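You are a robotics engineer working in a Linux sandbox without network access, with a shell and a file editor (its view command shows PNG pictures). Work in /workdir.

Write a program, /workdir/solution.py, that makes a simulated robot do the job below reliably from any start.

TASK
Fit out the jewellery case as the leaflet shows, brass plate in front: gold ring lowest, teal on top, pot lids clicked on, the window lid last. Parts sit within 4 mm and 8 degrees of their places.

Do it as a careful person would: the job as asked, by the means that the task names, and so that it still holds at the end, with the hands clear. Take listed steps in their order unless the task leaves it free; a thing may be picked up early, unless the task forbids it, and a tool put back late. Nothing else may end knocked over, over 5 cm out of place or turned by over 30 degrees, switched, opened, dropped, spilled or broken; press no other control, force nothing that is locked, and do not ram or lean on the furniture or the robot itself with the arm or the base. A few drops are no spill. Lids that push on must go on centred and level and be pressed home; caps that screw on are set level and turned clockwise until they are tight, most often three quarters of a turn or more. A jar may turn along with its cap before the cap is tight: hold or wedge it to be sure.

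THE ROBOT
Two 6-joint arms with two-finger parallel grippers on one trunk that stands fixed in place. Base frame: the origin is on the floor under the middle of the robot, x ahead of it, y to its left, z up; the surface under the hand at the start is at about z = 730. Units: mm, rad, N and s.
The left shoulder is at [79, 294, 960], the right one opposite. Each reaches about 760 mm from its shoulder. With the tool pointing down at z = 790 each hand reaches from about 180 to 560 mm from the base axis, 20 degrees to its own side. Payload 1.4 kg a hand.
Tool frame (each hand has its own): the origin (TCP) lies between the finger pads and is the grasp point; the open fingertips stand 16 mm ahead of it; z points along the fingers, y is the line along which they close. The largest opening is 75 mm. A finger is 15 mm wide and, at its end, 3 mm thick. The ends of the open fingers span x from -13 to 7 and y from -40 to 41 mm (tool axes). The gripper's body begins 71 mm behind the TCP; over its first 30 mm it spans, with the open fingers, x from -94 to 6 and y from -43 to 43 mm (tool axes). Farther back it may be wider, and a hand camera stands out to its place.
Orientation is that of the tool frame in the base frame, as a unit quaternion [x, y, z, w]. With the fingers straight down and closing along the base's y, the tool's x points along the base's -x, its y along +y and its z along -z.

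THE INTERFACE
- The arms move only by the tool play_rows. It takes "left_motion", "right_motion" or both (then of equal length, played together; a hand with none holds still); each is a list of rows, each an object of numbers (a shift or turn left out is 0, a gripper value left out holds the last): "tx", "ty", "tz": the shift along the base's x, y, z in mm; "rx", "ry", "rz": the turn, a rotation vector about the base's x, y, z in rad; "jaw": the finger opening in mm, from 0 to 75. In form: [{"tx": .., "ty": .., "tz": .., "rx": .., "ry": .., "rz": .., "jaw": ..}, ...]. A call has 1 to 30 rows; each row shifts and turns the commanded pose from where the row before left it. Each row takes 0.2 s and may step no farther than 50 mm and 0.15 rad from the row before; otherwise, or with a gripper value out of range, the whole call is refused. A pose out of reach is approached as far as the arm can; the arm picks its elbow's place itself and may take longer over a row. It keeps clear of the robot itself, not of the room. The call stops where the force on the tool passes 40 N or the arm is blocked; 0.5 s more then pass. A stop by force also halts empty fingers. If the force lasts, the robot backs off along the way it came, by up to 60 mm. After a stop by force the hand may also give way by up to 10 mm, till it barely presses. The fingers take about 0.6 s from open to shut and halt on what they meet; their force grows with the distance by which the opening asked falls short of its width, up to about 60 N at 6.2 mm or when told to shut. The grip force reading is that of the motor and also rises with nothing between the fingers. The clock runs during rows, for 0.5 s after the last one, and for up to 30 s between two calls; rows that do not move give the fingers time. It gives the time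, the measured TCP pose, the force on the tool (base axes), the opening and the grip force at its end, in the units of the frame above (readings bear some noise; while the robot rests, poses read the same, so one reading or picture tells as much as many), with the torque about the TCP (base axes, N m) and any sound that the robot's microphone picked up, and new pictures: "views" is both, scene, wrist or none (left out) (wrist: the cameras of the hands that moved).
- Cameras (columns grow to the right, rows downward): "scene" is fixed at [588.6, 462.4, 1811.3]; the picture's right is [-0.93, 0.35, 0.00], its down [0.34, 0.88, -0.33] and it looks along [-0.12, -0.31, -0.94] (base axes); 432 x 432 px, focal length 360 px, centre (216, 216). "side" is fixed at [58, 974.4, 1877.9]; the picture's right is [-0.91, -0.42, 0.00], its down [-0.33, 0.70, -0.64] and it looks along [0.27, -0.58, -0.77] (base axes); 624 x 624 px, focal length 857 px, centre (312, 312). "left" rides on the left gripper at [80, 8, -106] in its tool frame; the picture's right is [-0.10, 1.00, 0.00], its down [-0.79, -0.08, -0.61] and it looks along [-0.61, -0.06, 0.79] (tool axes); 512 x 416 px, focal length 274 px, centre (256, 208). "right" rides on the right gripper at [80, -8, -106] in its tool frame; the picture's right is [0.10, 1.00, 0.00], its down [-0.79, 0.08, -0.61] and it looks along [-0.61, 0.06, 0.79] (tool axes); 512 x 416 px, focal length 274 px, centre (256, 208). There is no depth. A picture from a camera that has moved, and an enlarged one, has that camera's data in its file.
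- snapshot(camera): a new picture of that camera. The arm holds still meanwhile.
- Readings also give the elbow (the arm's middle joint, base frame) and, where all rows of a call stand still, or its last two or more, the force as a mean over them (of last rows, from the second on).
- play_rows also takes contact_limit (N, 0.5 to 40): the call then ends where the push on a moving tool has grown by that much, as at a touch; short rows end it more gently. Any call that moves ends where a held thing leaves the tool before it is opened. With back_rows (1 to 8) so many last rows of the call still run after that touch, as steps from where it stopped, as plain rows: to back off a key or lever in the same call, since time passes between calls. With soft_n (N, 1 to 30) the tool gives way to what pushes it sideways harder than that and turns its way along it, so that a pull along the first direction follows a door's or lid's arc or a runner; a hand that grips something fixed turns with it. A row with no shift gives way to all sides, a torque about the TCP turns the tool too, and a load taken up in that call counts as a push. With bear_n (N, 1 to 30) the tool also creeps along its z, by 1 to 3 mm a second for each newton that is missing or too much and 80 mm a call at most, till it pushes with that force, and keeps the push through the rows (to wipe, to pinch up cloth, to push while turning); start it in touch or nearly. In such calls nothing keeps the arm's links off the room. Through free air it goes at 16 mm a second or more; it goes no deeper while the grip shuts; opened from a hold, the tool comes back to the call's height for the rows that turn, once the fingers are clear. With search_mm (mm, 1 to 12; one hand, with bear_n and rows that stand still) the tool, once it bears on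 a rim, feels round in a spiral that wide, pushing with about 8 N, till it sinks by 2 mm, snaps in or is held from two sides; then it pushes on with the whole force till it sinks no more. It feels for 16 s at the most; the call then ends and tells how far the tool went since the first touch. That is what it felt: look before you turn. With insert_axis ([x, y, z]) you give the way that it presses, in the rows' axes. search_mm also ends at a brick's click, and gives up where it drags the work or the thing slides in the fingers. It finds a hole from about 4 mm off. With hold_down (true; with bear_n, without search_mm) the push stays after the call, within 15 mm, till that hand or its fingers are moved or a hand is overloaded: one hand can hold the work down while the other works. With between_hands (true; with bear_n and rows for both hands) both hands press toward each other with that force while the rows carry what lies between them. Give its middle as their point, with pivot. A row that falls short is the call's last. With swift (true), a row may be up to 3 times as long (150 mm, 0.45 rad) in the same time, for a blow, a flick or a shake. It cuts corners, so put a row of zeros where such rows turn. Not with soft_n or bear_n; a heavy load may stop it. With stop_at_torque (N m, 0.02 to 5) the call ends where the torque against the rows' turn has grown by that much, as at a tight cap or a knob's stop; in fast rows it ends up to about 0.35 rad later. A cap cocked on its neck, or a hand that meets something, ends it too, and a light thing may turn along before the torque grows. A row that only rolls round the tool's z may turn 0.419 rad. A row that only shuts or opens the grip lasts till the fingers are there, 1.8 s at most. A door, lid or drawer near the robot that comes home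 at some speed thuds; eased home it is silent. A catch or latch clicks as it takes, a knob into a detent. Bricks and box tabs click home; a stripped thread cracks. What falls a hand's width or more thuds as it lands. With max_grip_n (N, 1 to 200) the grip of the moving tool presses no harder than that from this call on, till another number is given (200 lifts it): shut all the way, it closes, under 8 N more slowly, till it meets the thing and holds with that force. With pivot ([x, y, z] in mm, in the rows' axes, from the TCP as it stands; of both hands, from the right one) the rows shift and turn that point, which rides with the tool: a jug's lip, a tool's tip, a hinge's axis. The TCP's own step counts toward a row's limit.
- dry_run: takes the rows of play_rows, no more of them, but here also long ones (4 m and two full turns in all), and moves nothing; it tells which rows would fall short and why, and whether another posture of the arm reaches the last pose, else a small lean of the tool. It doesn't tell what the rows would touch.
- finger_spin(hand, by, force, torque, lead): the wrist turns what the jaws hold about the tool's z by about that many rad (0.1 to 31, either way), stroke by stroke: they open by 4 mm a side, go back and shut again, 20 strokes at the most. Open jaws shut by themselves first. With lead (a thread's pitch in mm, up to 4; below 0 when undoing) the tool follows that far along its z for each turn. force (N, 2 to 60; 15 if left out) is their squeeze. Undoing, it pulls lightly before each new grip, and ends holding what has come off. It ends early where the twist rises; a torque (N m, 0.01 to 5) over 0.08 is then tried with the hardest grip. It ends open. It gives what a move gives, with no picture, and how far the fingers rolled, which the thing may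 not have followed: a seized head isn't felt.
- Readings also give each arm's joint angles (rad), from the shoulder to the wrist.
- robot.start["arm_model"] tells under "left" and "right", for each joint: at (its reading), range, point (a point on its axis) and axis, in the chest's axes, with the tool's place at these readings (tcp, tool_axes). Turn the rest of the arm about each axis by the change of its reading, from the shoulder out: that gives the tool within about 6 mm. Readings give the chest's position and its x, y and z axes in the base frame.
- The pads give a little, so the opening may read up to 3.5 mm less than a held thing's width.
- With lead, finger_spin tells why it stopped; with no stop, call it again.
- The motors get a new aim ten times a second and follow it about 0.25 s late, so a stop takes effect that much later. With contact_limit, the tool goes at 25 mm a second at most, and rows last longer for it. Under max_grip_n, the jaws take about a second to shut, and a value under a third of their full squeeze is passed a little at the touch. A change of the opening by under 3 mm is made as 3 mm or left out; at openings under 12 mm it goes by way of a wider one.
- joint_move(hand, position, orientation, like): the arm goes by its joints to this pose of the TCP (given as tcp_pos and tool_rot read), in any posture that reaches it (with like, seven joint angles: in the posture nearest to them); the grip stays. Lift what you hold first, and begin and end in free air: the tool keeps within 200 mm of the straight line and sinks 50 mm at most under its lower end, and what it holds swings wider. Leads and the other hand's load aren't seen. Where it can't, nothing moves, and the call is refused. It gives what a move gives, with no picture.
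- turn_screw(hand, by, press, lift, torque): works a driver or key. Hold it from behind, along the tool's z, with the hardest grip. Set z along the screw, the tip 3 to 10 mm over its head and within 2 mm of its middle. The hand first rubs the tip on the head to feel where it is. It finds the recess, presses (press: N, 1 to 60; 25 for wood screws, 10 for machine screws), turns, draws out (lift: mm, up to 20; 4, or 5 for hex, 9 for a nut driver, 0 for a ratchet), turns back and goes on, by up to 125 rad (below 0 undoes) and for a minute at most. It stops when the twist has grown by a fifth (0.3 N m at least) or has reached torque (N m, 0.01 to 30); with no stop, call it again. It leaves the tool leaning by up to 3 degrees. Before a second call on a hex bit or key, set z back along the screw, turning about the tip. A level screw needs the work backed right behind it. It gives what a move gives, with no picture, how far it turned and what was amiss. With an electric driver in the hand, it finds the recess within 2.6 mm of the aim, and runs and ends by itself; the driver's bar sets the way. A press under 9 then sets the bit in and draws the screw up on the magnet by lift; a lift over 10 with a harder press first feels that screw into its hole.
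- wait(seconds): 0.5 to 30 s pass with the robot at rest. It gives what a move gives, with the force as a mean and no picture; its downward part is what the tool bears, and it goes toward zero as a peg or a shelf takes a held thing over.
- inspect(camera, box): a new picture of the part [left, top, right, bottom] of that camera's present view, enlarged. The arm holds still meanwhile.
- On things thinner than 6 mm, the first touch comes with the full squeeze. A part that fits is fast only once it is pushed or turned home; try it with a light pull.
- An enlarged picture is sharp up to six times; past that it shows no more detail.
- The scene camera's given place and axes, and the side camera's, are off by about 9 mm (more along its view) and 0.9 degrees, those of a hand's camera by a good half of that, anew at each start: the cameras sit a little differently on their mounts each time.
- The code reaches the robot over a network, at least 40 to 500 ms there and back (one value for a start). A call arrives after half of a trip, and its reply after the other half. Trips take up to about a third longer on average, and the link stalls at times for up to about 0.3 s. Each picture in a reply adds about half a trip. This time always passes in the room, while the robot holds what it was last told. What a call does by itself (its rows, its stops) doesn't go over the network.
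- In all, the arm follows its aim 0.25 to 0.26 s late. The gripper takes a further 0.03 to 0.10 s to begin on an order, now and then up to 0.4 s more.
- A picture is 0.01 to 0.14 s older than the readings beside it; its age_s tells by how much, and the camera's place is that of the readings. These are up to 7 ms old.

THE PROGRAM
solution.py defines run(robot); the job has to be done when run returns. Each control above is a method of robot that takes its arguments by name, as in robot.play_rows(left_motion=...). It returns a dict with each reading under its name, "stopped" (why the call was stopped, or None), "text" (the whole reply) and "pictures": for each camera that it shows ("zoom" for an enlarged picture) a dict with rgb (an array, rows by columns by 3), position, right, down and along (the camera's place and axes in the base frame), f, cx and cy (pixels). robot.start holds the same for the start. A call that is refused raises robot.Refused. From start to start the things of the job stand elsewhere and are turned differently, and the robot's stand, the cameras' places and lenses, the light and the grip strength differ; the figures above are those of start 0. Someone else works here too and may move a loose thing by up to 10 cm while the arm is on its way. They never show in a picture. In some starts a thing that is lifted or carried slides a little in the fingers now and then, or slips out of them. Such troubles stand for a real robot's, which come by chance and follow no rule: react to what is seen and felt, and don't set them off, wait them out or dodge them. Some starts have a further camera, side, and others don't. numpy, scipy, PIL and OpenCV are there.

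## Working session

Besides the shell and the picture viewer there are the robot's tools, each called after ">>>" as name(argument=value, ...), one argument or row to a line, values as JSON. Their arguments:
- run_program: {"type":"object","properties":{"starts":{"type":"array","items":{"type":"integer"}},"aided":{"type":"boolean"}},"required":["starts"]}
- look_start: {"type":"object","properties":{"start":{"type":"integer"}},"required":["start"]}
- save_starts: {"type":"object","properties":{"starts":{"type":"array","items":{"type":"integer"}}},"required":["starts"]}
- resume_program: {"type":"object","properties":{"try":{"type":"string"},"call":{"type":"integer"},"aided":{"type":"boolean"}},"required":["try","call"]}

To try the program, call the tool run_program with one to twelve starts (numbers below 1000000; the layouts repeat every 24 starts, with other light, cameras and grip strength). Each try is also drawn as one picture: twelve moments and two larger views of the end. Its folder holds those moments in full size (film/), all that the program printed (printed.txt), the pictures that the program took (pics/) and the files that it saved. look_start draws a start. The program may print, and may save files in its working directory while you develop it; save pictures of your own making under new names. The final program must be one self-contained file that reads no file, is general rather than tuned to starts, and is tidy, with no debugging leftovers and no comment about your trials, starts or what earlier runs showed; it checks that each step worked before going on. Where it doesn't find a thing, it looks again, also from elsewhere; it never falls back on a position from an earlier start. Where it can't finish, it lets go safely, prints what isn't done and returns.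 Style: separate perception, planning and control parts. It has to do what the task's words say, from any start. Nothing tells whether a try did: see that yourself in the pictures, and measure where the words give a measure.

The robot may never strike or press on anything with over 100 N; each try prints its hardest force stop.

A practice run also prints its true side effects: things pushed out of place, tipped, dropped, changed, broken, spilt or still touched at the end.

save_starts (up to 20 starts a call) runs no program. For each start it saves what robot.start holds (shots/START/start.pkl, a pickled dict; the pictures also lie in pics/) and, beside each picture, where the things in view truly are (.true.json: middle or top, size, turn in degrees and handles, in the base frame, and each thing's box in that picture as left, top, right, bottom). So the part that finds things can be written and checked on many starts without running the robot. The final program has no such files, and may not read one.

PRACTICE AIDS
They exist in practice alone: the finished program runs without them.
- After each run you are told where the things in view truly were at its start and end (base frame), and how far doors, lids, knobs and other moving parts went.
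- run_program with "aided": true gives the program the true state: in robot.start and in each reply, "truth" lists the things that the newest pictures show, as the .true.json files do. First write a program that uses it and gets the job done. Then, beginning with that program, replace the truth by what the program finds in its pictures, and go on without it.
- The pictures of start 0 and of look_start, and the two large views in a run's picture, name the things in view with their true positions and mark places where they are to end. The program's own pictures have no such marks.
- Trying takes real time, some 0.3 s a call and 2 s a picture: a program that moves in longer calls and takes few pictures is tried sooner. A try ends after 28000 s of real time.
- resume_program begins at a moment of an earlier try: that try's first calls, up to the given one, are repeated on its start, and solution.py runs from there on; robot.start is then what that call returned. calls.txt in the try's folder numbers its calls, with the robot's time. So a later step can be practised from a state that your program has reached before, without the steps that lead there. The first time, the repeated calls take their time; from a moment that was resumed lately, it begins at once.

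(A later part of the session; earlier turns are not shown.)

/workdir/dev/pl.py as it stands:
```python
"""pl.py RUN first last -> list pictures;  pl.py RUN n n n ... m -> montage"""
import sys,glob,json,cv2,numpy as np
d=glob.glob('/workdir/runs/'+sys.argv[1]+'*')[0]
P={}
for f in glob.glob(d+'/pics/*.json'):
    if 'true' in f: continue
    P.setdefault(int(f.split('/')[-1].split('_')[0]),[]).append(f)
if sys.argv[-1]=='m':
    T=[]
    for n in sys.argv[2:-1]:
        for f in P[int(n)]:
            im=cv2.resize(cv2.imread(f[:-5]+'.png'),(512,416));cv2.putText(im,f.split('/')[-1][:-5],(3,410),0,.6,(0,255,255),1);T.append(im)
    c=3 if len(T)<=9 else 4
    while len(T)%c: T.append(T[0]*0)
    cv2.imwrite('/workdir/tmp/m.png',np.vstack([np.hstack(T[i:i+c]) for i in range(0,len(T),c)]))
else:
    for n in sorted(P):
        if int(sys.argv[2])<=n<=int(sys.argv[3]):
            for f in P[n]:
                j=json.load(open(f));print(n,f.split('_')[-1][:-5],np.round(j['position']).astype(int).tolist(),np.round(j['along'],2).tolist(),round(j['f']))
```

```bash
cd /workdir && python3 dev/pl.py 042_start170 0 9999 > tmp/p170.txt; wc -l tmp/p170.txt; tail -290 tmp/p170.txt | head -200 | awk '{gsub(/, /,","); printf "%s %s %s | ", $1,substr($2,1,1),$3; if (NR%6==0) print ""}'
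```

```text
552 tmp/p170.txt
911 z [459,242,878] | 912 z [376,-176,980] | 919 l [463,244,868] | 920 z [463,244,868] | 921 z [376,-176,980] | 928 l [458,178,981] | 
929 z [458,178,982] | 930 l [414,177,916] | 938 l [335,88,930] | 941 z [335,86,871] | 953 l [452,290,936] | 955 l [453,291,936] | 
956 z [453,291,936] | 957 z [436,-68,926] | 959 l [508,123,922] | 962 l [508,124,923] | 963 z [508,124,923] | 964 z [315,-58,997] | 
967 l [499,129,891] | 968 z [499,129,891] | 969 z [315,-57,996] | 973 l [499,127,891] | 974 z [499,127,891] | 975 z [315,-57,996] | 
980 l [510,128,880] | 981 z [510,128,880] | 982 z [314,-57,995] | 988 l [502,186,979] | 989 z [502,186,979] | 990 l [424,200,929] | 
999 l [324,-35,880] | 1002 z [327,-39,824] | 1009 l [384,301,889] | 1013 l [384,301,889] | 1014 z [384,301,889] | 1015 z [530,7,932] | 
1018 l [388,332,884] | 1021 l [387,332,884] | 1022 z [387,332,884] | 1023 z [530,7,930] | 1025 l [382,329,838] | 1026 z [382,329,838] | 
1027 z [532,8,931] | 1034 l [381,327,831] | 1035 z [381,327,831] | 1036 z [532,9,931] | 1039 l [384,327,840] | 1040 z [384,327,840] | 
1041 z [532,10,931] | 1046 l [383,328,840] | 1047 z [383,328,840] | 1048 z [532,10,931] | 1057 l [382,326,835] | 1058 z [382,326,835] | 
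1059 z [533,11,931] | 1061 l [384,327,840] | 1062 z [384,327,840] | 1063 z [533,11,930] | 1070 l [382,326,835] | 1071 z [382,326,835] | 
1072 z [533,12,930] | 1076 l [384,326,831] | 1077 z [384,326,831] | 1078 z [534,12,930] | 1081 l [384,328,841] | 1082 z [384,328,841] | 
1083 z [534,12,930] | 1089 l [382,327,840] | 1090 z [382,327,840] | 1091 z [534,12,929] | 1095 l [384,327,840] | 1096 z [384,327,840] | 
1097 z [534,12,929] | 1105 l [385,327,839] | 1106 z [385,327,839] | 1107 z [534,13,928] | 1111 l [383,327,833] | 1112 z [383,327,833] | 
1113 z [534,13,928] | 1123 l [382,326,834] | 1124 z [382,326,834] | 1125 z [534,13,927] | 1129 l [383,326,842] | 1130 z [383,326,842] | 
1131 z [534,13,926] | 1136 l [383,326,841] | 1137 z [383,326,841] | 1138 z [534,13,926] | 1140 l [383,326,841] | 1141 z [383,326,841] | 
1142 z [534,13,926] | 1145 l [383,327,841] | 1146 z [383,327,841] | 1147 z [534,13,926] | 1151 l [382,326,834] | 1152 z [382,326,834] | 
1153 z [534,13,926] | 1156 l [384,327,840] | 1157 z [384,327,840] | 1158 z [534,13,925] | 1160 l [383,328,841] | 1161 z [383,328,841] | 
1162 z [534,13,925] | 1164 l [381,330,835] | 1165 z [381,330,835] | 1166 z [534,13,925] | 1170 l [384,329,840] | 1171 z [384,329,840] | 
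1172 z [534,13,925] | 1174 l [381,329,835] | 1175 z [381,329,835] | 1176 z [534,14,925] | 1180 l [383,328,831] | 1181 z [383,328,831] | 
1182 z [534,14,925] | 1189 l [384,329,839] | 1190 z [384,329,839] | 1191 z [534,14,924] | 1198 l [383,328,840] | 1199 z [383,328,840] | 
1200 z [534,14,924] | 1204 l [385,328,837] | 1205 z [385,328,837] | 1206 z [534,14,924] | 1210 l [383,328,832] | 1211 z [383,328,832] | 
1212 z [534,14,924] | 1218 l [384,329,838] | 1219 z [384,329,838] | 1220 z [534,14,924] | 1226 l [383,325,832] | 1227 z [383,325,832] | 
1228 z [534,14,924] | 1233 l [276,107,885] | 1234 l [278,106,878] | 1242 l [302,28,940] | 1245 z [303,23,909] | 1252 l [504,383,946] | 
1256 l [504,383,946] | 1257 z [504,383,946] | 1258 z [429,-33,979] | 1262 r [439,2,1111] | 1265 l [502,379,944] | 1268 l [506,378,945] | 
1269 z [506,378,945] | 1270 z [437,-33,979] | 1275 l [409,299,959] | 1276 z [409,299,959] | 1277 l [446,334,983] | 1278 z [446,334,983] | 
1280 l [449,334,967] | 1281 z [449,334,967] | 1292 l [448,328,920] | 1293 z [448,328,920] | 1296 l [445,329,914] | 1297 z [445,329,914] | 
1300 l [433,321,979] | 1301 z [433,321,979] | 1306 l [436,318,963] | 1307 z [436,318,963] | 1318 l [438,311,917] | 1319 z [438,311,917] | 
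1321 l [424,316,948] | 1322 z [424,316,948] | 1335 l [434,306,913] | 1336 z [433,306,912] | 1341 l [409,319,882] | 1342 z [409,319,882] | 
1346 l [403,318,881] | 1347 z [403,318,881] | 1352 l [521,327,953] | 1353 z [521,327,953] | 1354 l [455,232,940] | 1355 z [455,232,940] | 
1356 l [461,359,942] | 1359 l [461,361,916] | 1368 l [527,303,970] | 1369 z [527,303,970] | 1370 l [439,234,946] | 1371 z [439,234,946] | 
1372 l [453,366,931] | 1376 l [454,365,902] | 1390 l [522,329,953] | 1391 z [522,329,953] | 1392 l [457,234,939] | 1393 z [457,234,939] | 
1394 l [526,377,938] | 1397 l [526,379,907] | 1406 l [528,336,955] | 1407 z [528,336,955] | 1408 l [462,237,939] | 1409 z [462,237,939] | 
1410 l [509,195,910] | 1413 l [508,195,871] | 1424 l [426,284,958] | 1425 z [426,284,958] | 1426 l [448,215,934] | 1427 z [448,215,934] | 
1430 l [444,212,916] | 1431 z [444,212,916] | 
```

```bash
cd /workdir && python3 dev/pl.py 042_start170 1026 1027 1035 1036 1058 1059 1077 1078 1111 1113 1181 1182 1211 1212 1227 1228 m
```

```text
(no output)
```

View /workdir/tmp/m.png

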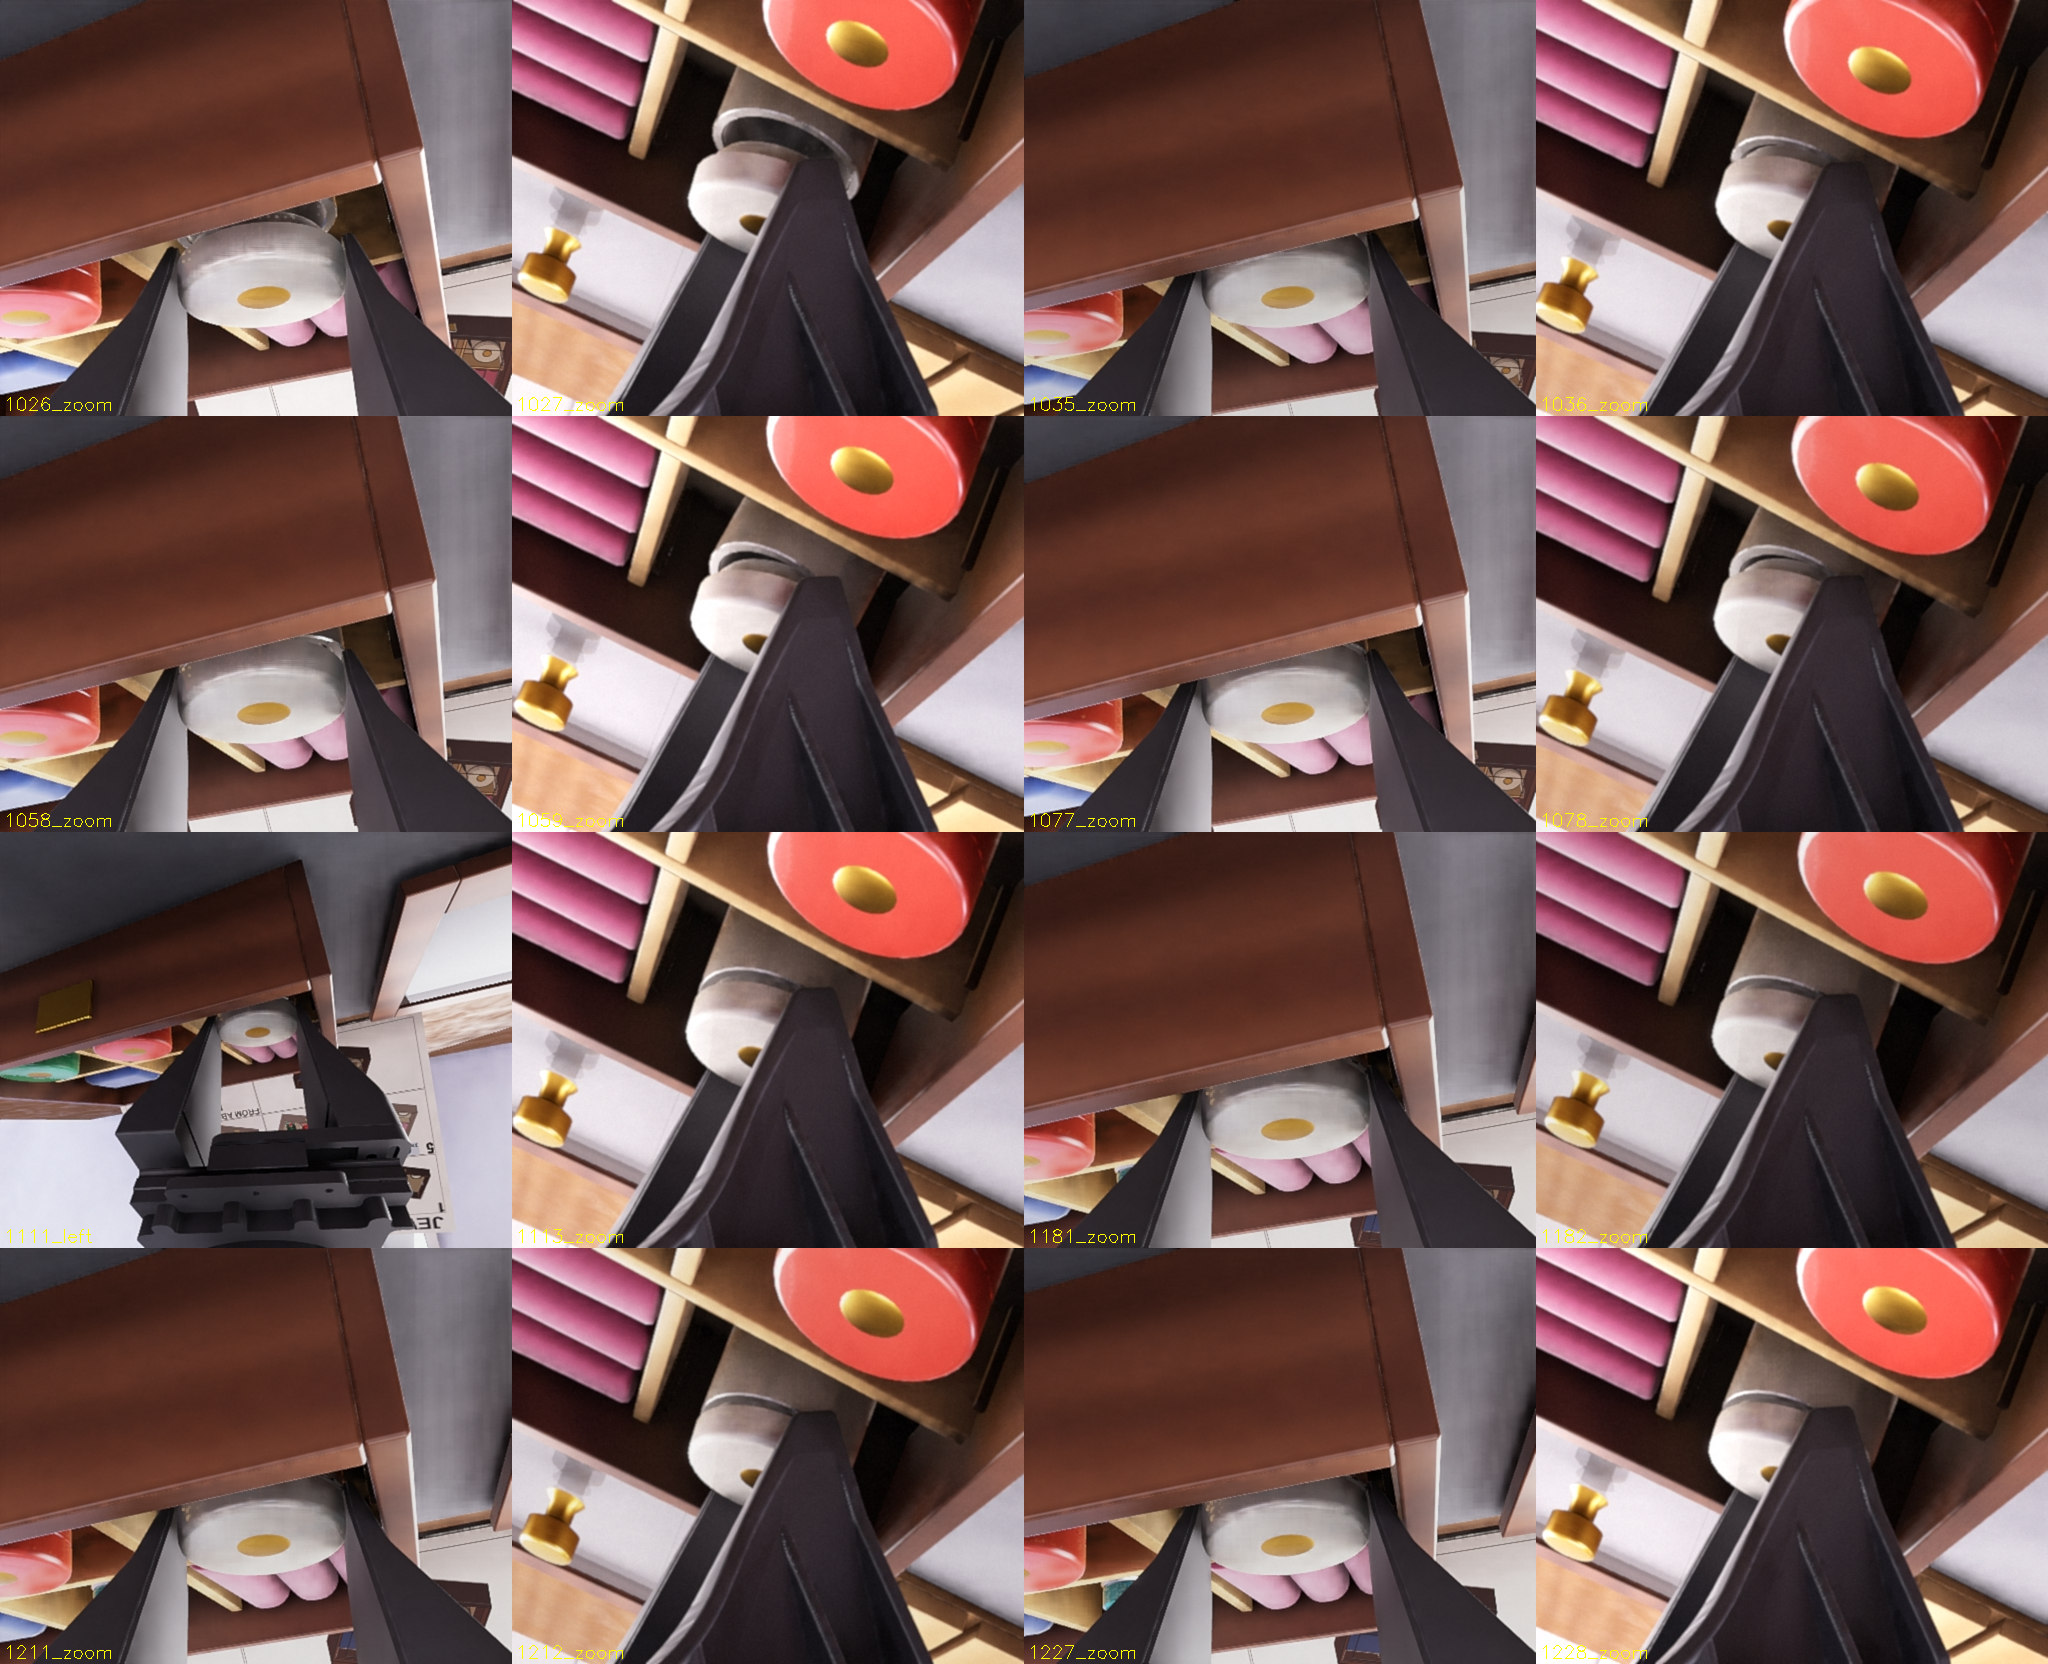

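```bash
cd /workdir && for d in runs/03[4-9]*; do f=$d/out.txt; [ -f $f ] || f=$d/printed.txt; echo "== ${d#runs/}"; grep -E "GATE .*pot lid|examine .*pot lid|pressed|TROUBLE.*(lid|pot)|onto" $f | sed 's/  */ /g' | awk '/onto/{o=$3; z=$0; sub(/.*\[ ?/,"",z); split(z,a," "); os=os " " o "/" a[3]; next} /GATE/{s=$0; sub(/.*GATE /,"",s); sub(/ pot lid 6/,"",s); sub(/to -1.0/,"",s); print "   " s " onto" os; os=""; next} /pressed/{printf "P"; next} /examine/{s=$0; sub(/.*lid /,"",s); printf "      ex %s ", s; next} {print}' | cut -c1-190; done 2>&1 | head -230
```

```text
== 034_start107
870| TROUBLE the red pot does not go in
1014| TROUBLE the red pot does not go in
== 034_start109
1074| TROUBLE the red pot does not go in
1297| TROUBLE the fingers did not get down beside the green pot lid
   green try 0 : 7.0 8.7 [ 0.5 -0.9 7.0 -65.7 -62.3 0.1] onto 81/0.1 80/-0.0 82/-0.0 74/0.0 80/-0.0 82/0.0 74/-0.2 83/-0.1 79/0.1 84/-0.0 79/-0.3 79/-0.2 80/-0.3 75/0.1 76/-0.0 77/-0.4 75/0.
   green try 1 : 6.8 8.5 [ 0.9 -1.5 6.8 -76.1 -54.7 -0.1] onto 81/0.0 80/0.0 81/0.0 81/-0.0 83/0.0 78/-0.1
   green try 2 : 6.6 8.3 [ 0.7 -1.5 6.6 -85.0 -45.3 -0.2] onto 80/0.0 79/-0.1
   green try 3 : 7.2 9.3 [ 1.0 -0.5 7.2 -79.9 -70.5 0.5] onto 82/0.1 79/0.0 81/0.0 79/0.0 80/-0.1 78/0.0
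   green try 4 : 7.2 9.3 [ 0.6 -1.2 7.2 -88.9 -66.4 0.1] onto 79/-0.1 81/-0.1
   green try 5 : 7.1 9.2 [ 2.2 -2.3 7.1 -94.3 -60.0 -0.1] onto 78/0.2 77/0.0 79/0.1 77/-0.2
   green try 6 : 7.6 9.3 [ 0.8 -0.3 7.6 -38.3 -82.3 0.8] onto 79/-0.0 81/0.0
1469| TROUBLE the green pot lid does not go in
   green try 0 : 3.3 4.7 [ 1.0 -0.2 3.3 -32.2 -67.0 -0.4] onto 82/0.0 72/-0.1 78/0.1 70/0.2
   green try 1 : 9.4 11.0 [ 3.7 -2.3 9.4 -36.7 -82.1 -0.3] onto 52/-0.2 57/-0.2 51/-0.1 41/-0.1
   green try 2 : 6.8 8.1 [ -0.3 0.5 6.8 -21.9 -62.5 -0.2] onto 67/0.6 68/0.3 71/0.4
   green try 3 : 6.7 7.6 [ -0.2 0.2 6.7 -21.4 -44.0 -0.2] onto 68/-0.0 70/0.1 74/0.1 75/0.1 75/0.2 76/0.2
== 034_start111
== 034_start112
      ex right 67 134 [ 0.2 0.2 0.2 1.5 0.1 0.0]    red try 0 : 3.1 4.6 [ 0.3 -0.7 3.1 -49.3 -62.7 -0.1] onto 71/-0.0 80/0.0 79/-0.0 80/0.0 78/-0.0 78/-0.0 68/0.1 81/-0.0 69/0.1 75/0.0 81/-0
      ex left 67 154 [ 1.2 -0.6 2.5 -0.9 0.8 -0.0] P   white try 0 : 1.0 2.1 [ 1.5 0.7 1.0 21.5 -48.7 -0.3] onto 75/-1.0 66/-0.0 69/-0.1 85/0.0
      ex left 69 165 [-0.5 -0.4 1.0 1.3 0.5 -0.0] P
== 034_start113
== 034_start115
   green try 0 : 2.6 4.1 [ 0.4 -0.5 2.6 -60.2 -61.9 0.1] onto 86/-0.1 70/-0.4 85/-0.0 71/-0.1 78/-0.0 84/-0.2 80/-0.0 87/-0.0 84/0.2 83/0.0 81/-0.1 87/-0.1 81/0.1 83/-0.0 72/-1.1 77/0.2 82/-
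      ex left 65 176 [ 0.5 0.2 1.2 0.4 0.3 -0.0] PP   red try 0 : 2.1 3.2 [ 0.5 -0.2 2.1 -6.1 -62.0 -0.0] onto 83/0.1 80/-0.4 80/0.0 66/-0.0
      ex left 59 178 [ 0.1 -0.2 1.6 0.4 1.5 -0.0] P   white try 0 : 3.3 4.5 [-1.1 0.5 3.3 57.2 10.6 0.0] onto 80/0.2 81/0.0 81/-0.0 85/-0.1 83/-0.1 83/-0.0
   white try 1 : 3.2 4.1 [-1.4 -1.0 3.2 44.5 -4.3 -0.2] onto 86/-0.0 82/0.0 82/-0.0 81/-0.0 80/0.0
      ex left 71 176 [ 0.5 -0.2 0.8 0.2 1.0 0.0] PP
== 034_start116
   green try 0 : 3.7 4.8 [ -0.3 0.3 3.7 -23.9 -59.6 0.2] onto 88/-0.2 73/0.0 81/-0.0 71/-0.1 80/0.0 76/-0.0 78/0.0 77/-0.0 72/0.1 80/-0.0 67/-0.1 75/0.1 78/0.1 84/-0.3 83/0.2 78/0.1 77/0.1 7
   green try 1 : 2.9 4.2 [ -0.1 -0.3 2.9 -44.6 -52.3 -0.1] onto 75/0.1 77/0.0 80/0.1 82/0.1
      ex left 73 144 [-0.4 -0.4 1.1 -0.7 0.2 0.0] P   red try 0 : 5.5 6.1 [ 2.2 -0.5 5.5 4.1 -34.7 -0.5] onto 73/0.3 83/0.2 82/0.1 83/0.1
   red try 1 : 1.7 2.5 [ 1.0 -0.2 1.7 -10.0 -50.0 0.1] onto 85/-0.1 85/-0.0 83/0.0 84/0.1 83/0.0 80/0.1
      ex left 68 145 [-0.0 0.6 1.3 1.1 -0.1 -0.0] P   white try 0 : 5.1 5.8 [ 4.0 -0.3 5.1 15.8 -42.9 0.2] onto 72/0.5 73/0.6 74/-0.1 76/0.0 66/0.1
   white try 1 : 1.1 2.0 [ 0.8 -0.0 1.1 -14.5 -54.0 0.2] onto 64/0.1 86/0.1 74/0.2 72/0.1
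      ex left 71 144 [ 0.0 0.3 0.6 0.8 1.2 -0.0] P
== 034_start118
== 034_start97
   green try 0 : 1.5 2.9 [ 1.0 0.4 1.5 36.7 -72.8 -0.6] onto 57/-0.1 74/-0.0 55/-0.1 76/-0.1 54/-0.0 83/-0.1 43/-0.0 79/-0.0 42/-0.0 80/0.0 70/0.1 74/-0.1 81/0.1 76/-0.1 75/0.0 78/0.3 75/-0.
      ex right 66 175 [ 0.2 0.2 1.5 -0.3 1.8 0.0] P   red try 0 : 1.7 3.0 [ 0.6 0.8 1.7 45.5 -53.7 -0.3] onto 78/0.2 79/0.1 76/0.1 69/-0.1
      ex right 61 176 [-0.5 -0.9 1.4 -0.3 2.1 0.0] P   white try 0 : 2.3 2.6 [ 0.8 1.2 2.3 14.8 -8.5 -0.1] onto 73/0.4 66/0.1 78/0.1 73/0.0 77/-0.0 0/0.0
      ex left 67 162 [ 1.4 -0.3 1.3 0.7 0.0 -0.0] P
== 034_start98
== 035_start107
== 035_start109
== 035_start112
== 035_start115
== 035_start118
== 035_start48
== 036_start107
== 036_start109
454| TROUBLE the red pot does not go in
== 036_start113
135| TROUBLE the white pot is not under the hand
== 036_start116
== 036_start118
== 036_start98
== 037_start107
== 037_start109
== 037_start113
== 037_start115
== 037_start116
== 037_start118
== 038_start124
   green try 0 : 1.5 2.3 [ 0.6 0.2 1.5 -4.2 -48.2 -0.1] onto 76/0.2 79/0.0 67/0.1 76/-0.0 70/0.1 83/-0.1 76/-0.0 80/-0.0 73/0.2 82/-0.1 73/-0.1 77/-0.1 47/-0.4 73/0.2 70/0.0 84/-0.2 74/0.2 7
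      ex right 67 177 [-0.3 0.9 0.9 -0.3 2.2 0.0] 0.32 PP   red try 0 : 3.0 3.5 [ -0.7 -1.3 3.0 -12.3 -13.1 0.0] onto 85/0.2 80/0.1 79/0.0 79/0.0 81/-0.0 80/0.0 83/0.0 68/0.2
      ex left 63 160 [ 0.6 -0.9 1.5 -0.6 0.0 0.0] 0.45 PP   white try 0 : 2.4 3.6 [ 0.6 -0.4 2.4 -16.1 -63.2 0.3] onto 64/1.2 82/0.6 80/0.0 79/0.0 81/0.1
      ex left 73 145 [ 0.3 -0.4 1.2 1.4 0.2 -0.0] 0.34 PP
== 038_start132
== 038_start133
   green try 0 : 2.4 2.8 [ 0.3 0.0 2.4 4.2 -19.6 0.1] onto 87/0.0 75/-0.1 88/-0.0 74/-0.1 84/-0.0 85/-0.0 89/0.1 86/-0.0 89/0.0 81/-0.1 90/0.1 88/-0.1 86/0.1 89/-0.0 81/0.1 82/-0.0 90/-0.1 8
      ex left 69 173 [ 0.3 -0.3 1.6 0.3 0.0 0.0] 0.43 PP   red try 0 : 3.3 4.7 [ 0.0 -0.6 3.3 -26.6 -68.1 -0.2] onto 84/-0.1 80/0.1 80/0.2 78/0.2 81/0.0
   red try 1 : 3.0 3.9 [ 0.2 -0.6 3.0 -15.4 -49.9 -0.1] onto 77/0.2 78/-0.0 79/0.0 81/-0.0
      ex left 69 172 [ 0.4 -0.0 2.3 0.0 0.3 -0.0] 0.59 PP   white try 0 : 3.3 4.6 [ 0.4 0.1 3.3 -5.5 -71.0 0.2] onto 79/0.1 79/1.0 83/0.0 82/0.0 72/0.0
   white try 1 : 3.0 4.2 [ 0.3 -0.1 3.0 -3.4 -68.3 0.2] onto 80/0.1 70/0.1
      ex left 71 175 [ 1.1 -0.4 0.3 -0.3 1.0 -0.0] 0.33 P
== 038_start135
754| TROUBLE the green pot has come down on the wall of its seat
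      ex left 66 134 [-0.2 -0.1 0.1 1.3 1.0 -0.0] 0.21    red try 0 : 1.5 2.8 [ 0.7 0.1 1.5 -13.8 -63.2 1.0] onto 59/0.5 78/0.2 74/0.1 75/0.1 85/0.1 88/-0.1 86/-0.0 93/-0.0 84/0.1 91/-0.0 83
      ex left 53 150 [ 1.2 0.4 2.3 -1.0 0.8 -0.0] 0.68 PP   white try 0 : 3.5 4.3 [ -0.1 -0.4 3.5 3.0 -51.0 -0.2] onto 85/0.2 80/0.0 81/0.1 81/0.0 71/0.1
   white try 1 : 3.6 4.4 [ 0.7 0.4 3.6 3.9 -47.7 -0.1] onto 81/-0.1 79/0.1 80/-0.0 78/0.1
   white try 2 : 3.1 3.6 [ -0.4 0.1 3.1 10.9 -31.0 -0.1] onto 80/-0.1 81/0.0 67/0.0
      ex left 74 134 [-0.2 -0.4 1.4 0.3 -0.2 0.0] 0.38 PP
== 038_start137
   green try 0 : 2.5 3.5 [ 0.4 0.7 2.5 35.7 -53.9 -0.0] onto 89/0.0 69/-0.0 82/0.2 78/-0.0 84/-0.0 80/-0.1 87/0.1 83/-0.0 85/0.0 79/0.1 76/0.1 83/0.0 79/0.4 77/-0.2 73/-0.0 70/0.2 78/0.0 79/
      ex right 68 174 [ 0.6 0.6 1.1 -1.1 0.1 0.0] 0.37 P   red try 0 : 2.1 3.2 [ 1.1 -0.0 2.1 -40.5 -55.5 0.1] onto 85/0.2 83/0.0 78/-0.0 81/-0.0 80/-0.0 80/-0.0 79/0.0 79/0.0 60/-0.0
      ex left 60 178 [-0.2 -0.7 1.8 -0.4 0.2 0.0] 0.47 PP   white try 0 : 2.4 3.7 [ 0.8 -0.4 2.4 -19.0 -74.2 0.1] onto 79/0.1 83/0.3 81/0.1 85/0.0
      ex left 69 174 [ 0.4 -0.2 1.6 0.1 1.2 -0.0] 0.42 P
== 038_start139
   green try 0 : 5.5 6.7 [ 3.2 -2.2 5.5 -34.9 -52.0 0.2] onto 63/0.3 73/0.1 67/0.1 77/0.0 59/0.1 89/0.1 47/0.1 92/0.0 51/0.2 90/0.0 81/0.1 81/-0.0 86/-0.1 86/0.3 85/0.0 83/-0.4 79/-0.1 78/-0
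   green try 1 : 5.5 6.4 [ 0.1 -1.1 5.5 -30.8 -38.0 0.2] onto 68/-0.0 84/0.1
   green try 2 : 5.3 6.1 [ 0.0 -1.2 5.3 -14.2 -42.7 0.3] onto 89/-0.0 87/-0.0 70/-0.1 70/-0.0 69/0.0 83/0.1
   green try 3 : 5.0 5.9 [ 1.8 -1.4 5.0 -16.2 -49.8 0.1] onto 79/-0.2 75/-0.0
   green try 4 : 3.6 4.7 [ 0.5 -1.0 3.6 -31.6 -53.3 0.3] onto 73/0.1 84/0.1 67/0.0
   green try 5 : 5.1 5.9 [ 1.8 -1.8 5.1 -9.0 -46.3 0.1] onto 89/0.1 85/-0.1 82/-0.1 71/0.0
   green try 6 : 4.5 5.3 [ 1.3 -1.3 4.5 -21.4 -33.2 0.1] onto 89/-0.0 87/-0.0
1030| TROUBLE the green pot lid does not go in
   green try 0 : 1.8 2.4 [ 1.8 -0.2 1.8 -9.8 -30.8 0.1] onto 84/0.3 70/0.2 68/-0.1 73/-0.1 0/0.0
      ex left 63 177 [-0.5 0.6 0.9 0.5 1.0 -0.0] 0.27 PP      ex left 62 174 [ 0.3 0.2 1.0 0.2 0.7 0.0] 0.27    white try 0 : 2.7 4.1 [ 0.8 0.1 2.7 -11.2 -77.0 0.0] onto 79/-0.1 78/-0.1 80/-
      ex left 74 176 [ 0.4 0.2 1.5 0.2 1.1 -0.0] 0.41 P
== 038_start140
702| TROUBLE the green pot has come down on the wall of its seat
   green try 0 : 2.0 3.5 [ 0.6 -0.2 2.0 -41.5 -64.6 0.3] onto 86/0.0 76/-0.0 87/-0.0 78/0.1 86/0.0 91/-0.0 78/0.0 91/-0.0 85/-0.1 92/0.0 81/-0.1 81/0.1 82/-0.5 77/-0.2 77/0.0 83/0.1 77/-0.0 
      ex left 66 175 [ 1.0 0.4 0.6 0.8 0.1 -0.0] 0.30 P   red try 0 : 2.1 3.4 [ 0.6 -0.2 2.1 -35.6 -72.0 0.1] onto 86/-0.0 86/0.2 87/0.1 82/0.0
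      ex left 64 140 [ 0.4 -0.1 1.0 0.4 1.2 -0.0] 0.29 P   white try 0 : 4.7 5.7 [ -0.0 -0.4 4.7 17.3 -57.9 -0.0] onto 78/1.0 77/0.0 79/0.1 71/-0.0
   white try 1 : 6.4 8.0 [ 1.1 -1.4 6.4 9.7 -90.7 0.1] onto 28/-0.0 53/0.5
   white try 2 : 5.1 5.7 [ 0.6 -1.4 5.1 1.7 -32.7 -0.1] onto 29/-0.0 16/0.1 27/-0.3 40/0.1
   white try 3 : 5.6 6.7 [ 4.0 -0.0 5.6 -6.0 -60.4 0.0] onto 21/0.0 32/0.0 27/-0.4 26/-0.2 21/-0.2 25/0.1
   white try 4 : 5.7 6.6 [ 3.7 0.4 5.7 1.4 -54.4 -0.0] onto 17/-0.4 30/-0.0 19/-0.1 30/0.2 22/-0.2
   white try 5 : 5.3 6.1 [ 1.1 -0.1 5.3 -5.1 -43.6 -0.0] onto 21/0.0 34/0.4
   white try 6 : 5.5 6.6 [ 1.2 0.4 5.5 -7.8 -67.1 -0.2] onto 28/-0.1 24/-0.1 25/0.1 24/-0.0 34/0.1
1188| TROUBLE the white pot lid does not go in
1197| TROUBLE the white pot lid does not come off its pot
      ex left 66 157 [ 0.5 0.5 0.9 1.5 0.6 -0.0] 0.26 P
== 038_start141
== 038_start142
   green try 0 : 6.5 8.0 [ 0.8 -0.1 6.5 -15.0 -74.8 0.8] onto 71/0.5 74/0.0 77/0.2 75/0.0 79/-0.0 87/0.1 80/0.1 85/-0.0 80/0.1 92/-0.1 76/-0.3 79/-0.1 69/0.0 76/-0.2 79/-0.1 84/-0.2 77/0.1 7
   green try 1 : 6.5 8.1 [ 1.8 -0.3 6.5 -19.2 -79.5 0.9] onto 65/-0.1 73/-0.1 76/-0.0 78/0.0 76/0.0 71/0.1
   green try 2 : 6.3 7.8 [ 0.6 -0.6 6.3 -15.5 -77.0 0.9] onto 71/-0.1 78/0.0 69/-0.0 74/0.0 81/0.1
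   green try 3 : 6.3 7.7 [ 1.0 -1.8 6.3 -23.1 -69.7 0.8] onto 71/-0.1 71/-0.0 69/0.1 70/-0.0 74/0.0 0/0.0
   green try 4 : 6.3 7.7 [ 1.1 -0.1 6.3 -15.9 -69.7 0.8] onto 73/-0.1 65/0.1
   green try 5 : 4.0 5.1 [ -0.1 -0.1 4.0 -20.0 -49.8 0.5] onto 72/-0.2 0/0.0
   green try 6 : 4.2 5.4 [ -0.4 -0.1 4.2 -12.6 -57.7 0.7] onto 73/-0.0 50/0.0
1162| TROUBLE the green pot lid does not go in
   green try 0 : 2.8 3.6 [ 0.7 0.2 2.8 -9.3 -33.2 0.7] onto 84/0.4 81/0.1 77/0.1 80/-0.0 81/0.1 87/-0.1
      ex left 65 172 [-0.0 -0.4 2.0 0.0 0.8 -0.0] 0.52 P   red try 0 : 8.7 10.6 [ 1.5 -0.2 8.7 -31.1 -102.8 -0.0] onto 60/-0.2 75/-0.0 79/-0.6 75/-0.4 78/-0.2
   red try 1 : 8.7 10.6 [ 2.0 -0.7 8.7 -30.5 -96.1 -0.3] onto 79/-0.0 76/-0.0 77/-0.0
   red try 2 : 8.5 10.2 [ 1.1 -0.1 8.5 -29.3 -87.8 -0.3] onto 76/-0.0 78/0.0
   red try 3 : 8.3 9.9 [ 0.3 0.1 8.3 -28.7 -81.9 -0.1] onto 76/0.0 79/-0.0
   red try 4 : 8.5 10.1 [ 0.5 0.2 8.5 -27.0 -82.9 -0.0] onto 73/0.1 78/-0.1
   red try 5 : 8.5 10.1 [ 2.1 -0.5 8.5 -31.1 -81.4 -0.1] onto 77/-0.0 77/0.0
   red try 6 : 8.3 9.7 [ 0.7 -1.2 8.3 -37.7 -69.9 -0.5] onto 78/-0.0 78/-0.0 78/-0.1 77/-0.0 78/0.0 77/-0.0
1381| TROUBLE the red pot lid does not go in
   red try 0 : 2.3 3.1 [ 0.4 0.1 2.3 -6.7 -22.3 -0.2] onto 80/0.4 76/-0.3 81/-0.2 78/0.0 80/-0.0 77/0.1 79/-0.0 85/-0.1
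      ex left 62 182 [ 0.5 1.0 2.6 1.4 0.9 0.0] 0.69 P   white try 0 : 3.6 4.9 [ 0.5 -0.3 3.6 -22.1 -70.7 0.1] onto 79/0.9 81/0.9 85/0.1 70/-0.1
   white try 1 : 2.7 4.0 [ 0.8 -0.5 2.7 -19.9 -66.7 0.1] onto 88/0.1 78/-0.0
      ex left 71 172 [ 1.0 0.1 0.5 -0.2 0.9 -0.0] 0.31 P
== 038_start143
   green try 0 : 1.7 2.3 [ 0.0 0.8 1.7 -20.6 -29.1 0.1] onto 96/-0.0 76/0.1 87/-0.0 75/0.0 85/-0.1 82/-0.0 88/-0.0 78/0.1 90/0.0 83/-0.1 77/-0.1 79/-0.1 74/-0.4 76/-0.1 78/0.0 72/0.0 70/0.0 
      ex left 65 153 [ 0.7 -0.5 1.1 -1.2 0.4 0.0] 0.33 P   red try 0 : 2.2 3.6 [ 0.7 0.4 2.2 -10.0 -73.3 0.4] onto 85/0.3 88/0.2 88/0.1 88/0.2
      ex left 64 145 [ 0.8 0.7 1.2 1.4 1.2 0.0] 0.41 P   white try 0 : 1.9 2.3 [ -0.6 -0.4 1.9 -22.4 -24.9 -0.1] onto 61/1.7 81/0.5 79/0.0 82/0.0 85/-0.1
      ex left 67 134 [-0.5 0.1 0.5 -0.1 -0.7 -0.0] 0.18 P
== 039_start144
   green try 0 : 2.5 3.9 [ -0.2 -0.0 2.5 -46.2 -64.4 0.1] onto 86/-0.1 81/0.0 89/-0.1 84/0.0 89/-0.0 91/-0.0 89/-0.1 90/0.0 89/-0.0 87/0.1 91/-0.0 92/0.1 87/-0.0 91/0.0 82/0.1 80/0.0 80/-0.1
      ex left 68 143 [ 0.0 0.2 0.2 0.6 1.0 -0.0] 0.14 P   red try 0 : 2.1 3.9 [ 0.9 0.4 2.1 -18.6 -96.4 0.4] onto 87/0.0 80/-0.2 78/-0.1 79/-0.0 71/0.3
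      ex left 65 141 [ 0.7 -0.1 1.3 0.5 0.3 -0.0] 0.39 P   white try 0 : 1.1 1.8 [ -0.6 -0.9 1.1 14.5 -29.1 0.2] onto 72/0.1 67/-0.1 72/0.1 74/0.2 74/-0.0 73/0.0 86/0.2
      ex left 68 154 [ 0.9 -0.6 2.1 0.8 0.2 0.0] 0.60 PP
== 039_start147
      ex right 56 174 [-0.0 -0.7 1.0 -0.9 2.3 0.0] 0.31    red try 0 : 2.6 3.7 [ -0.2 -0.6 2.6 -39.3 -43.4 0.1] onto 67/0.2 77/-0.0 61/0.3 76/-0.0 73/0.1 81/0.0 64/0.0 75/0.1 72/0.1 80/-0.0 
      ex left 68 146 [ 0.8 -0.0 1.8 0.9 0.1 0.0] 0.49 P   white try 0 : 2.8 3.5 [ 0.5 0.4 2.8 5.8 22.6 0.4] onto 80/-0.1 73/-0.0 68/-0.1 68/-0.1 73/-0.1 69/0.2
      ex left 66 158 [ 1.0 0.1 2.7 1.5 0.6 -0.0] 0.72 P
== 039_start150
   green try 0 : 1.1 1.6 [ -0.1 -1.2 1.1 -4.8 -25.7 0.1] onto 75/-0.0 84/-0.0 77/0.1 79/-0.1 85/0.1 84/-0.1 84/0.0 81/-0.0 84/0.0 86/-0.1 76/-0.1 76/-0.1 88/-0.0 75/-0.1 80/0.0 86/0.5 74/-0.
      ex left 61 170 [-0.1 0.3 2.0 0.3 0.9 -0.0] 0.51 P   red try 0 : 6.1 7.5 [ 0.6 0.1 6.1 -46.6 -64.0 -0.3] onto 82/-0.1 68/0.8 79/0.2 74/0.1
   red try 1 : 6.2 7.5 [ 0.4 -0.0 6.2 -43.7 -63.1 -0.3] onto 80/0.1 78/0.0 71/-0.0
   red try 2 : 6.3 7.6 [ 0.5 0.0 6.3 -36.2 -67.4 -0.2] onto 82/-0.0 79/-0.0 78/-0.0
   red try 3 : 6.2 7.5 [ 0.8 -0.1 6.2 -29.9 -65.0 -0.2] onto 81/0.1 81/0.0 75/-0.1
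   red try 4 : 6.3 7.6 [ 0.0 -0.1 6.3 -25.3 -66.1 -0.2] onto 78/0.1 80/0.0 79/0.0 71/-0.0
   red try 5 : 6.1 7.3 [ 0.6 -0.0 6.1 -26.0 -66.2 -0.1] onto 79/-0.0 71/-0.1
   red try 6 : 2.9 3.5 [ -0.1 -0.3 2.9 -33.6 -14.8 -0.0] onto 79/0.1 79/0.0 78/-0.2
      ex left 67 151 [ 0.2 -0.5 1.4 -0.5 0.3 0.0] 0.36 P   white try 0 : 1.8 2.9 [ 0.7 -0.3 1.8 -22.8 -53.0 0.3] onto 64/1.4 78/0.8 78/0.0 80/-0.2
      ex left 72 141 [ 0.4 0.6 0.4 1.3 1.0 -0.0] 0.21 PP
== 039_start151
   green try 0 : 7.3 9.4 [ 0.9 -0.8 7.3 -67.1 -96.8 0.5] onto 77/0.3 76/0.0 81/0.2 77/0.0 79/0.1 77/-0.0 77/0.2 77/0.0 81/0.1 78/-0.0 76/0.1 77/0.0 78/0.1 73/0.1 81/0.1 74/-0.0 83/-0.1 83/-0
   green try 1 : 7.3 9.3 [ 0.9 -0.7 7.3 -66.6 -90.1 0.4] onto 80/-0.1 82/0.1
   green try 2 : 7.4 9.2 [ 0.6 0.2 7.4 -58.9 -73.9 0.8] onto 78/-0.0 83/-0.0 83/0.1
   green try 3 : 6.2 8.0 [ 2.1 -2.2 6.2 -61.3 -78.1 0.3] onto 80/-0.2 51/0.1
   green try 4 : 7.2 8.3 [ 1.4 -2.6 7.2 -15.8 -46.1 0.1] onto 82/0.7 83/0.4 55/0.1
   green try 5 : 2.6 3.6 [ 0.1 -1.0 2.6 -13.8 -41.1 0.3] onto 70/-0.5 73/-0.3 70/0.1
      ex left 70 155 [ 0.2 -0.7 1.5 0.3 0.2 0.0] 0.43 P   red try 0 : 3.2 4.5 [ 0.8 -0.7 3.2 -36.9 -65.5 -0.0] onto 82/-0.3 72/-0.2 77/-0.2 78/0.3
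      ex left 65 134 [ 0.7 -1.1 1.8 0.4 -0.5 0.0] 0.56 P   white try 0 : 1.7 2.8 [ 0.9 -1.7 1.7 -11.8 -49.4 0.0] onto 61/-0.1 69/-0.6 73/-0.2 73/-0.2 64/0.1 81/0.1
      ex left 68 156 [ 1.3 0.6 3.7 1.8 1.4 0.0] 1.00       ex left 50 327 [ 0.5 0.3 2.0 -0.5 1.4 0.0] 0.53 P
== 039_start152
   green try 0 : 1.7 3.0 [ 0.9 0.7 1.7 32.4 -62.4 -0.5] onto 81/0.5 77/0.0 83/0.3 78/0.0 80/0.0 87/-0.0 87/0.0 85/-0.0 94/0.0 87/-0.1 79/0.1 80/0.1 82/-0.2 77/0.2 79/0.1 80/-0.1 75/0.2 75/0.
      ex right 68 160 [ 0.2 0.4 -0.0 0.4 -0.2 -0.0] 0.10 P   red try 0 : 2.2 3.9 [ 0.5 -0.7 2.2 -60.8 -74.2 0.4] onto 87/0.2 85/0.6 86/0.1 86/0.0 86/-0.0 87/0.0 85/-0.0 81/0.1
      ex left 65 144 [ 0.0 0.1 0.7 1.6 0.7 -0.0] 0.22 P   white try 0 : 3.0 3.9 [ 1.1 2.3 3.0 31.9 -38.6 -0.2] onto 76/0.7 80/-0.0 78/0.1 75/0.1 78/0.0 80/0.0 0/0.0
      ex left 65 163 [-0.1 0.7 1.1 1.1 -0.0 -0.0] 0.31 P
== 039_start154
   green try 0 : 1.5 3.2 [ 0.8 1.2 1.5 87.4 -51.1 0.0] onto 81/0.2 78/-0.1 77/0.1 80/-0.1 76/0.1 75/0.0 72/0.1 78/-0.1 68/-0.0 76/-0.0 77/-0.0 76/-0.0 87/0.2 80/-0.2 84/-0.0 83/0.4 83/-0.2 8
      ex right 69 177 [-0.1 0.4 2.4 0.2 3.3 0.0] 0.62 P   red try 0 : 3.7 5.0 [ -0.7 -1.5 3.7 -44.5 -60.9 -0.5] onto 81/0.1 64/-0.1 65/0.2 64/-0.0 74/0.8
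   red try 1 : 2.7 3.7 [ -0.1 -0.4 2.7 -31.9 -49.9 -0.3] onto 73/-0.2 75/0.0 77/-0.1 84/0.1
      ex left 66 175 [ 0.4 1.2 0.4 0.1 3.3 0.0] 0.41 PP   white try 0 : 2.5 3.6 [ 0.3 -0.9 2.5 -36.8 -46.0 0.0] onto 63/0.2 64/-0.0 82/-0.3 82/-0.0 85/-0.0 85/0.0 84/-0.0 86/-0.0 79/-0.1
      ex left 69 160 [ 0.1 0.3 2.2 0.8 0.4 -0.0] 0.55 P
== 039_start156
   green try 0 : 4.1 5.5 [ 0.7 -0.9 4.1 -45.6 -51.7 0.5] onto 63/0.4 83/-0.1 78/0.1 83/-0.0 83/0.1 87/-0.0 82/0.0 86/-0.0 83/0.1 87/-0.0 86/0.1 83/0.1 84/0.0 85/0.0 76/0.0 75/-0.0 71/-0.7 74
   green try 1 : 2.6 3.8 [ 0.4 -1.1 2.6 -20.1 -51.7 0.3] onto 55/-0.3 71/-0.5 79/0.2 78/0.1 85/0.1
      ex left 64 161 [ 0.3 -0.5 1.4 1.5 -0.6 -0.0] 0.38 P   red try 0 : 3.5 4.9 [ 0.7 0.3 3.5 -24.2 -77.5 0.1] onto 82/0.0 73/0.1 74/-0.0 75/-0.2
   red try 1 : 3.5 4.8 [ 0.6 -0.1 3.5 -22.8 -71.7 0.0] onto 73/-0.0 73/0.0 67/-0.1
   red try 2 : 3.3 4.6 [ 0.5 -0.1 3.3 -22.1 -70.6 -0.1] onto 71/-0.0 69/0.0
   red try 3 : 3.2 4.3 [ 0.4 -0.1 3.2 -20.3 -60.9 -0.1] onto 71/0.0 67/-0.0
   red try 4 : 3.0 4.1 [ 0.7 -0.2 3.0 -19.5 -58.6 -0.1] onto 72/0.0 78/0.3
      ex left 69 134 [ 1.4 -0.8 2.5 -0.2 -1.1 -0.0] 0.73       ex left 54 314 [ 1.1 -0.9 1.6 -0.3 0.6 -0.0] 0.53 PP   white try 0 : 5.4 6.6 [ 4.4 -0.4 5.4 1.7 -72.0 0.1] onto 71/0.2 69/0.2 7
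   white try 1 : 1.3 1.6 [ -0.1 0.1 1.3 1.7 -21.7 0.2] onto 71/-0.0 70/-0.0 72/-0.1 74/-0.2
      ex left 69 134 [-0.4 0.2 1.0 1.5 0.8 -0.0] 0.26 PP
== 039_start158
   green try 0 : 3.0 4.2 [ -0.3 -0.4 3.0 -37.3 -52.3 0.2] onto 82/0.1 76/-0.0 79/0.1 78/-0.0 81/0.1 78/0.0 81/0.1 79/-0.0 79/0.1 82/-0.0 78/0.1 77/-0.0 76/-0.3 77/0.1 75/0.1 78/-0.1 78/0.1 7
      ex left 69 152 [ 1.4 0.7 1.5 -1.4 2.7 -0.0] 0.61 P      ex left 63 134 [ 0.2 0.1 0.3 1.8 0.6 0.0] 0.24    white try 0 : 3.2 3.9 [ 0.2 -1.0 3.2 11.4 -39.1 -0.2] onto 88/0.2 84/-0.1 83/0
   white try 1 : 6.4 6.7 [ 3.3 -5.6 6.4 2.9 -17.3 -0.1] onto 28/-0.1 28/-0.0 22/0.2 24/-0.0 18/0.0 24/0.1
   white try 2 : 6.5 7.3 [ 4.6 -3.2 6.5 -43.6 -21.8 -0.3] onto 26/-0.1 20/-0.2 21/0.1
1017| TROUBLE the white pot lid does not go in
1026| TROUBLE the white pot lid does not come off its pot
1055| TROUBLE the white pot has come down on the wall of its seat
1083| TROUBLE the white pot has come down on the wall of its seat
1146| TROUBLE no arm can take the white pot to its place
1152| TROUBLE no arm can take the white pot to its place
1158| TROUBLE no arm can take the white pot to its place
1164| TROUBLE no arm can take the white pot to its place
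1170| TROUBLE no arm can take the white pot to its place
1176| TROUBLE no arm can take the white pot to its place
1182| TROUBLE no arm can take the white pot to its place
1188| TROUBLE no arm can take the white pot to its place
1194| TROUBLE no arm can take the white pot to its place
1194| TROUBLE the white pot could not be brought to its place (no arm can take the white pot to its place)
      ex left 50 150 [-14.9 13.4 -3.9 -0.6 -0.2 -0.0] 5.03       ex left 50 294 [-14.9 13.4 -4.1 -0.4 -0.2 0.0] 5.02 PPPPPPPP1220| TROUBLE no arm can take the white pot lid to its place
      ex left 62 156 [-13.9 12.9 -5.0 0.6 0.1 0.0] 4.72       ex left 54 330 [-14.1 13.0 -4.2 0.2 0.9 0.0] 4.77 PPPPPPPP1248| TROUBLE no arm can take the white pot lid to its place
      ex left 62 148 [-13.1 13.4 -4.8 1.1 0.6 0.0] 4.66       ex left 51 286 [-13.4 13.5 -4.0 -0.6 1.7 0.0] 4.73 PPPPPPPP1276| TROUBLE no arm can take the white pot lid to its place
      ex left 43 156 [-10.4 11.4 -5.4 0.9 2.0 0.0] 3.78       ex left 52 349 [-10.7 12.4 -3.6 3.8 3.6 0.0] 3.92 1283| TROUBLE no arm can take the white pot lid to its place
      ex left 42 176 [-10.9 11.9 -2.5 3.4 4.0 0.0] 3.88       ex left 48 348 [-10.7 12.5 -3.4 4.5 4.1 -0.0] 3.92 1289| TROUBLE no arm can take the white pot lid to its place
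      ex left 55 171 [-10.7 12.5 -3.6 5.8 4.4 0.0] 3.88       ex left 52 342 [-10.8 12.4 -3.3 3.8 5.1 0.1] 3.93 1295| TROUBLE no arm can take the white pot lid to its place
      ex left 44 175 [-11.0 12.3 -3.1 2.4 5.5 0.0] 3.96       ex left 52 342 [-10.9 12.5 -3.3 3.5 5.2 -0.0] 3.96 1301| TROUBLE no arm can take the white pot lid to its place
      ex left 53 164 [-10.9 12.6 -2.9 3.9 5.0 0.0] 3.98       ex left 52 339 [-10.9 12.4 -3.4 3.6 5.1 0.1] 3.95 1307| TROUBLE no arm can take the white pot lid to its place
      ex left 49 174 [-11.0 12.2 -3.1 2.8 5.8 0.0] 3.94       ex left 52 343 [-10.9 12.4 -3.3 3.3 5.3 0.0] 3.95 1313| TROUBLE no arm can take the white pot lid to its place
== 039_start162
      ex left 66 136 [ 0.1 0.2 0.3 -0.3 0.6 -0.0] 0.11    red try 0 : 2.2 3.2 [ 0.6 0.4 2.2 26.3 -43.8 0.4] onto 88/0.3 75/-0.1 79/0.1 76/-0.1 85/0.1 87/-0.2 79/-0.1 84/0.1 73/0.1 85/0.0 76/
      ex left 56 135 [ 0.9 0.1 2.0 -0.5 -1.5 -0.0] 0.53 P   white try 0 : 1.9 2.5 [ -0.2 -0.5 1.9 -2.6 -32.5 -0.4] onto 75/0.0 79/0.7 79/0.2 78/0.2 81/0.2 79/0.1 81/0.0 83/0.1 83/0.2
      ex left 69 163 [ 0.7 -0.4 0.4 -0.7 0.3 0.0] 0.22 P
== 039_start165
```

```bash
cd /workdir && python3 dev/pl.py 042_start170 1233 1245 1257 1269 1270 1281 1293 1297 1319 1336 1347 1353 1359 1369 1413 1425 m
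```

```text
(no output)
```

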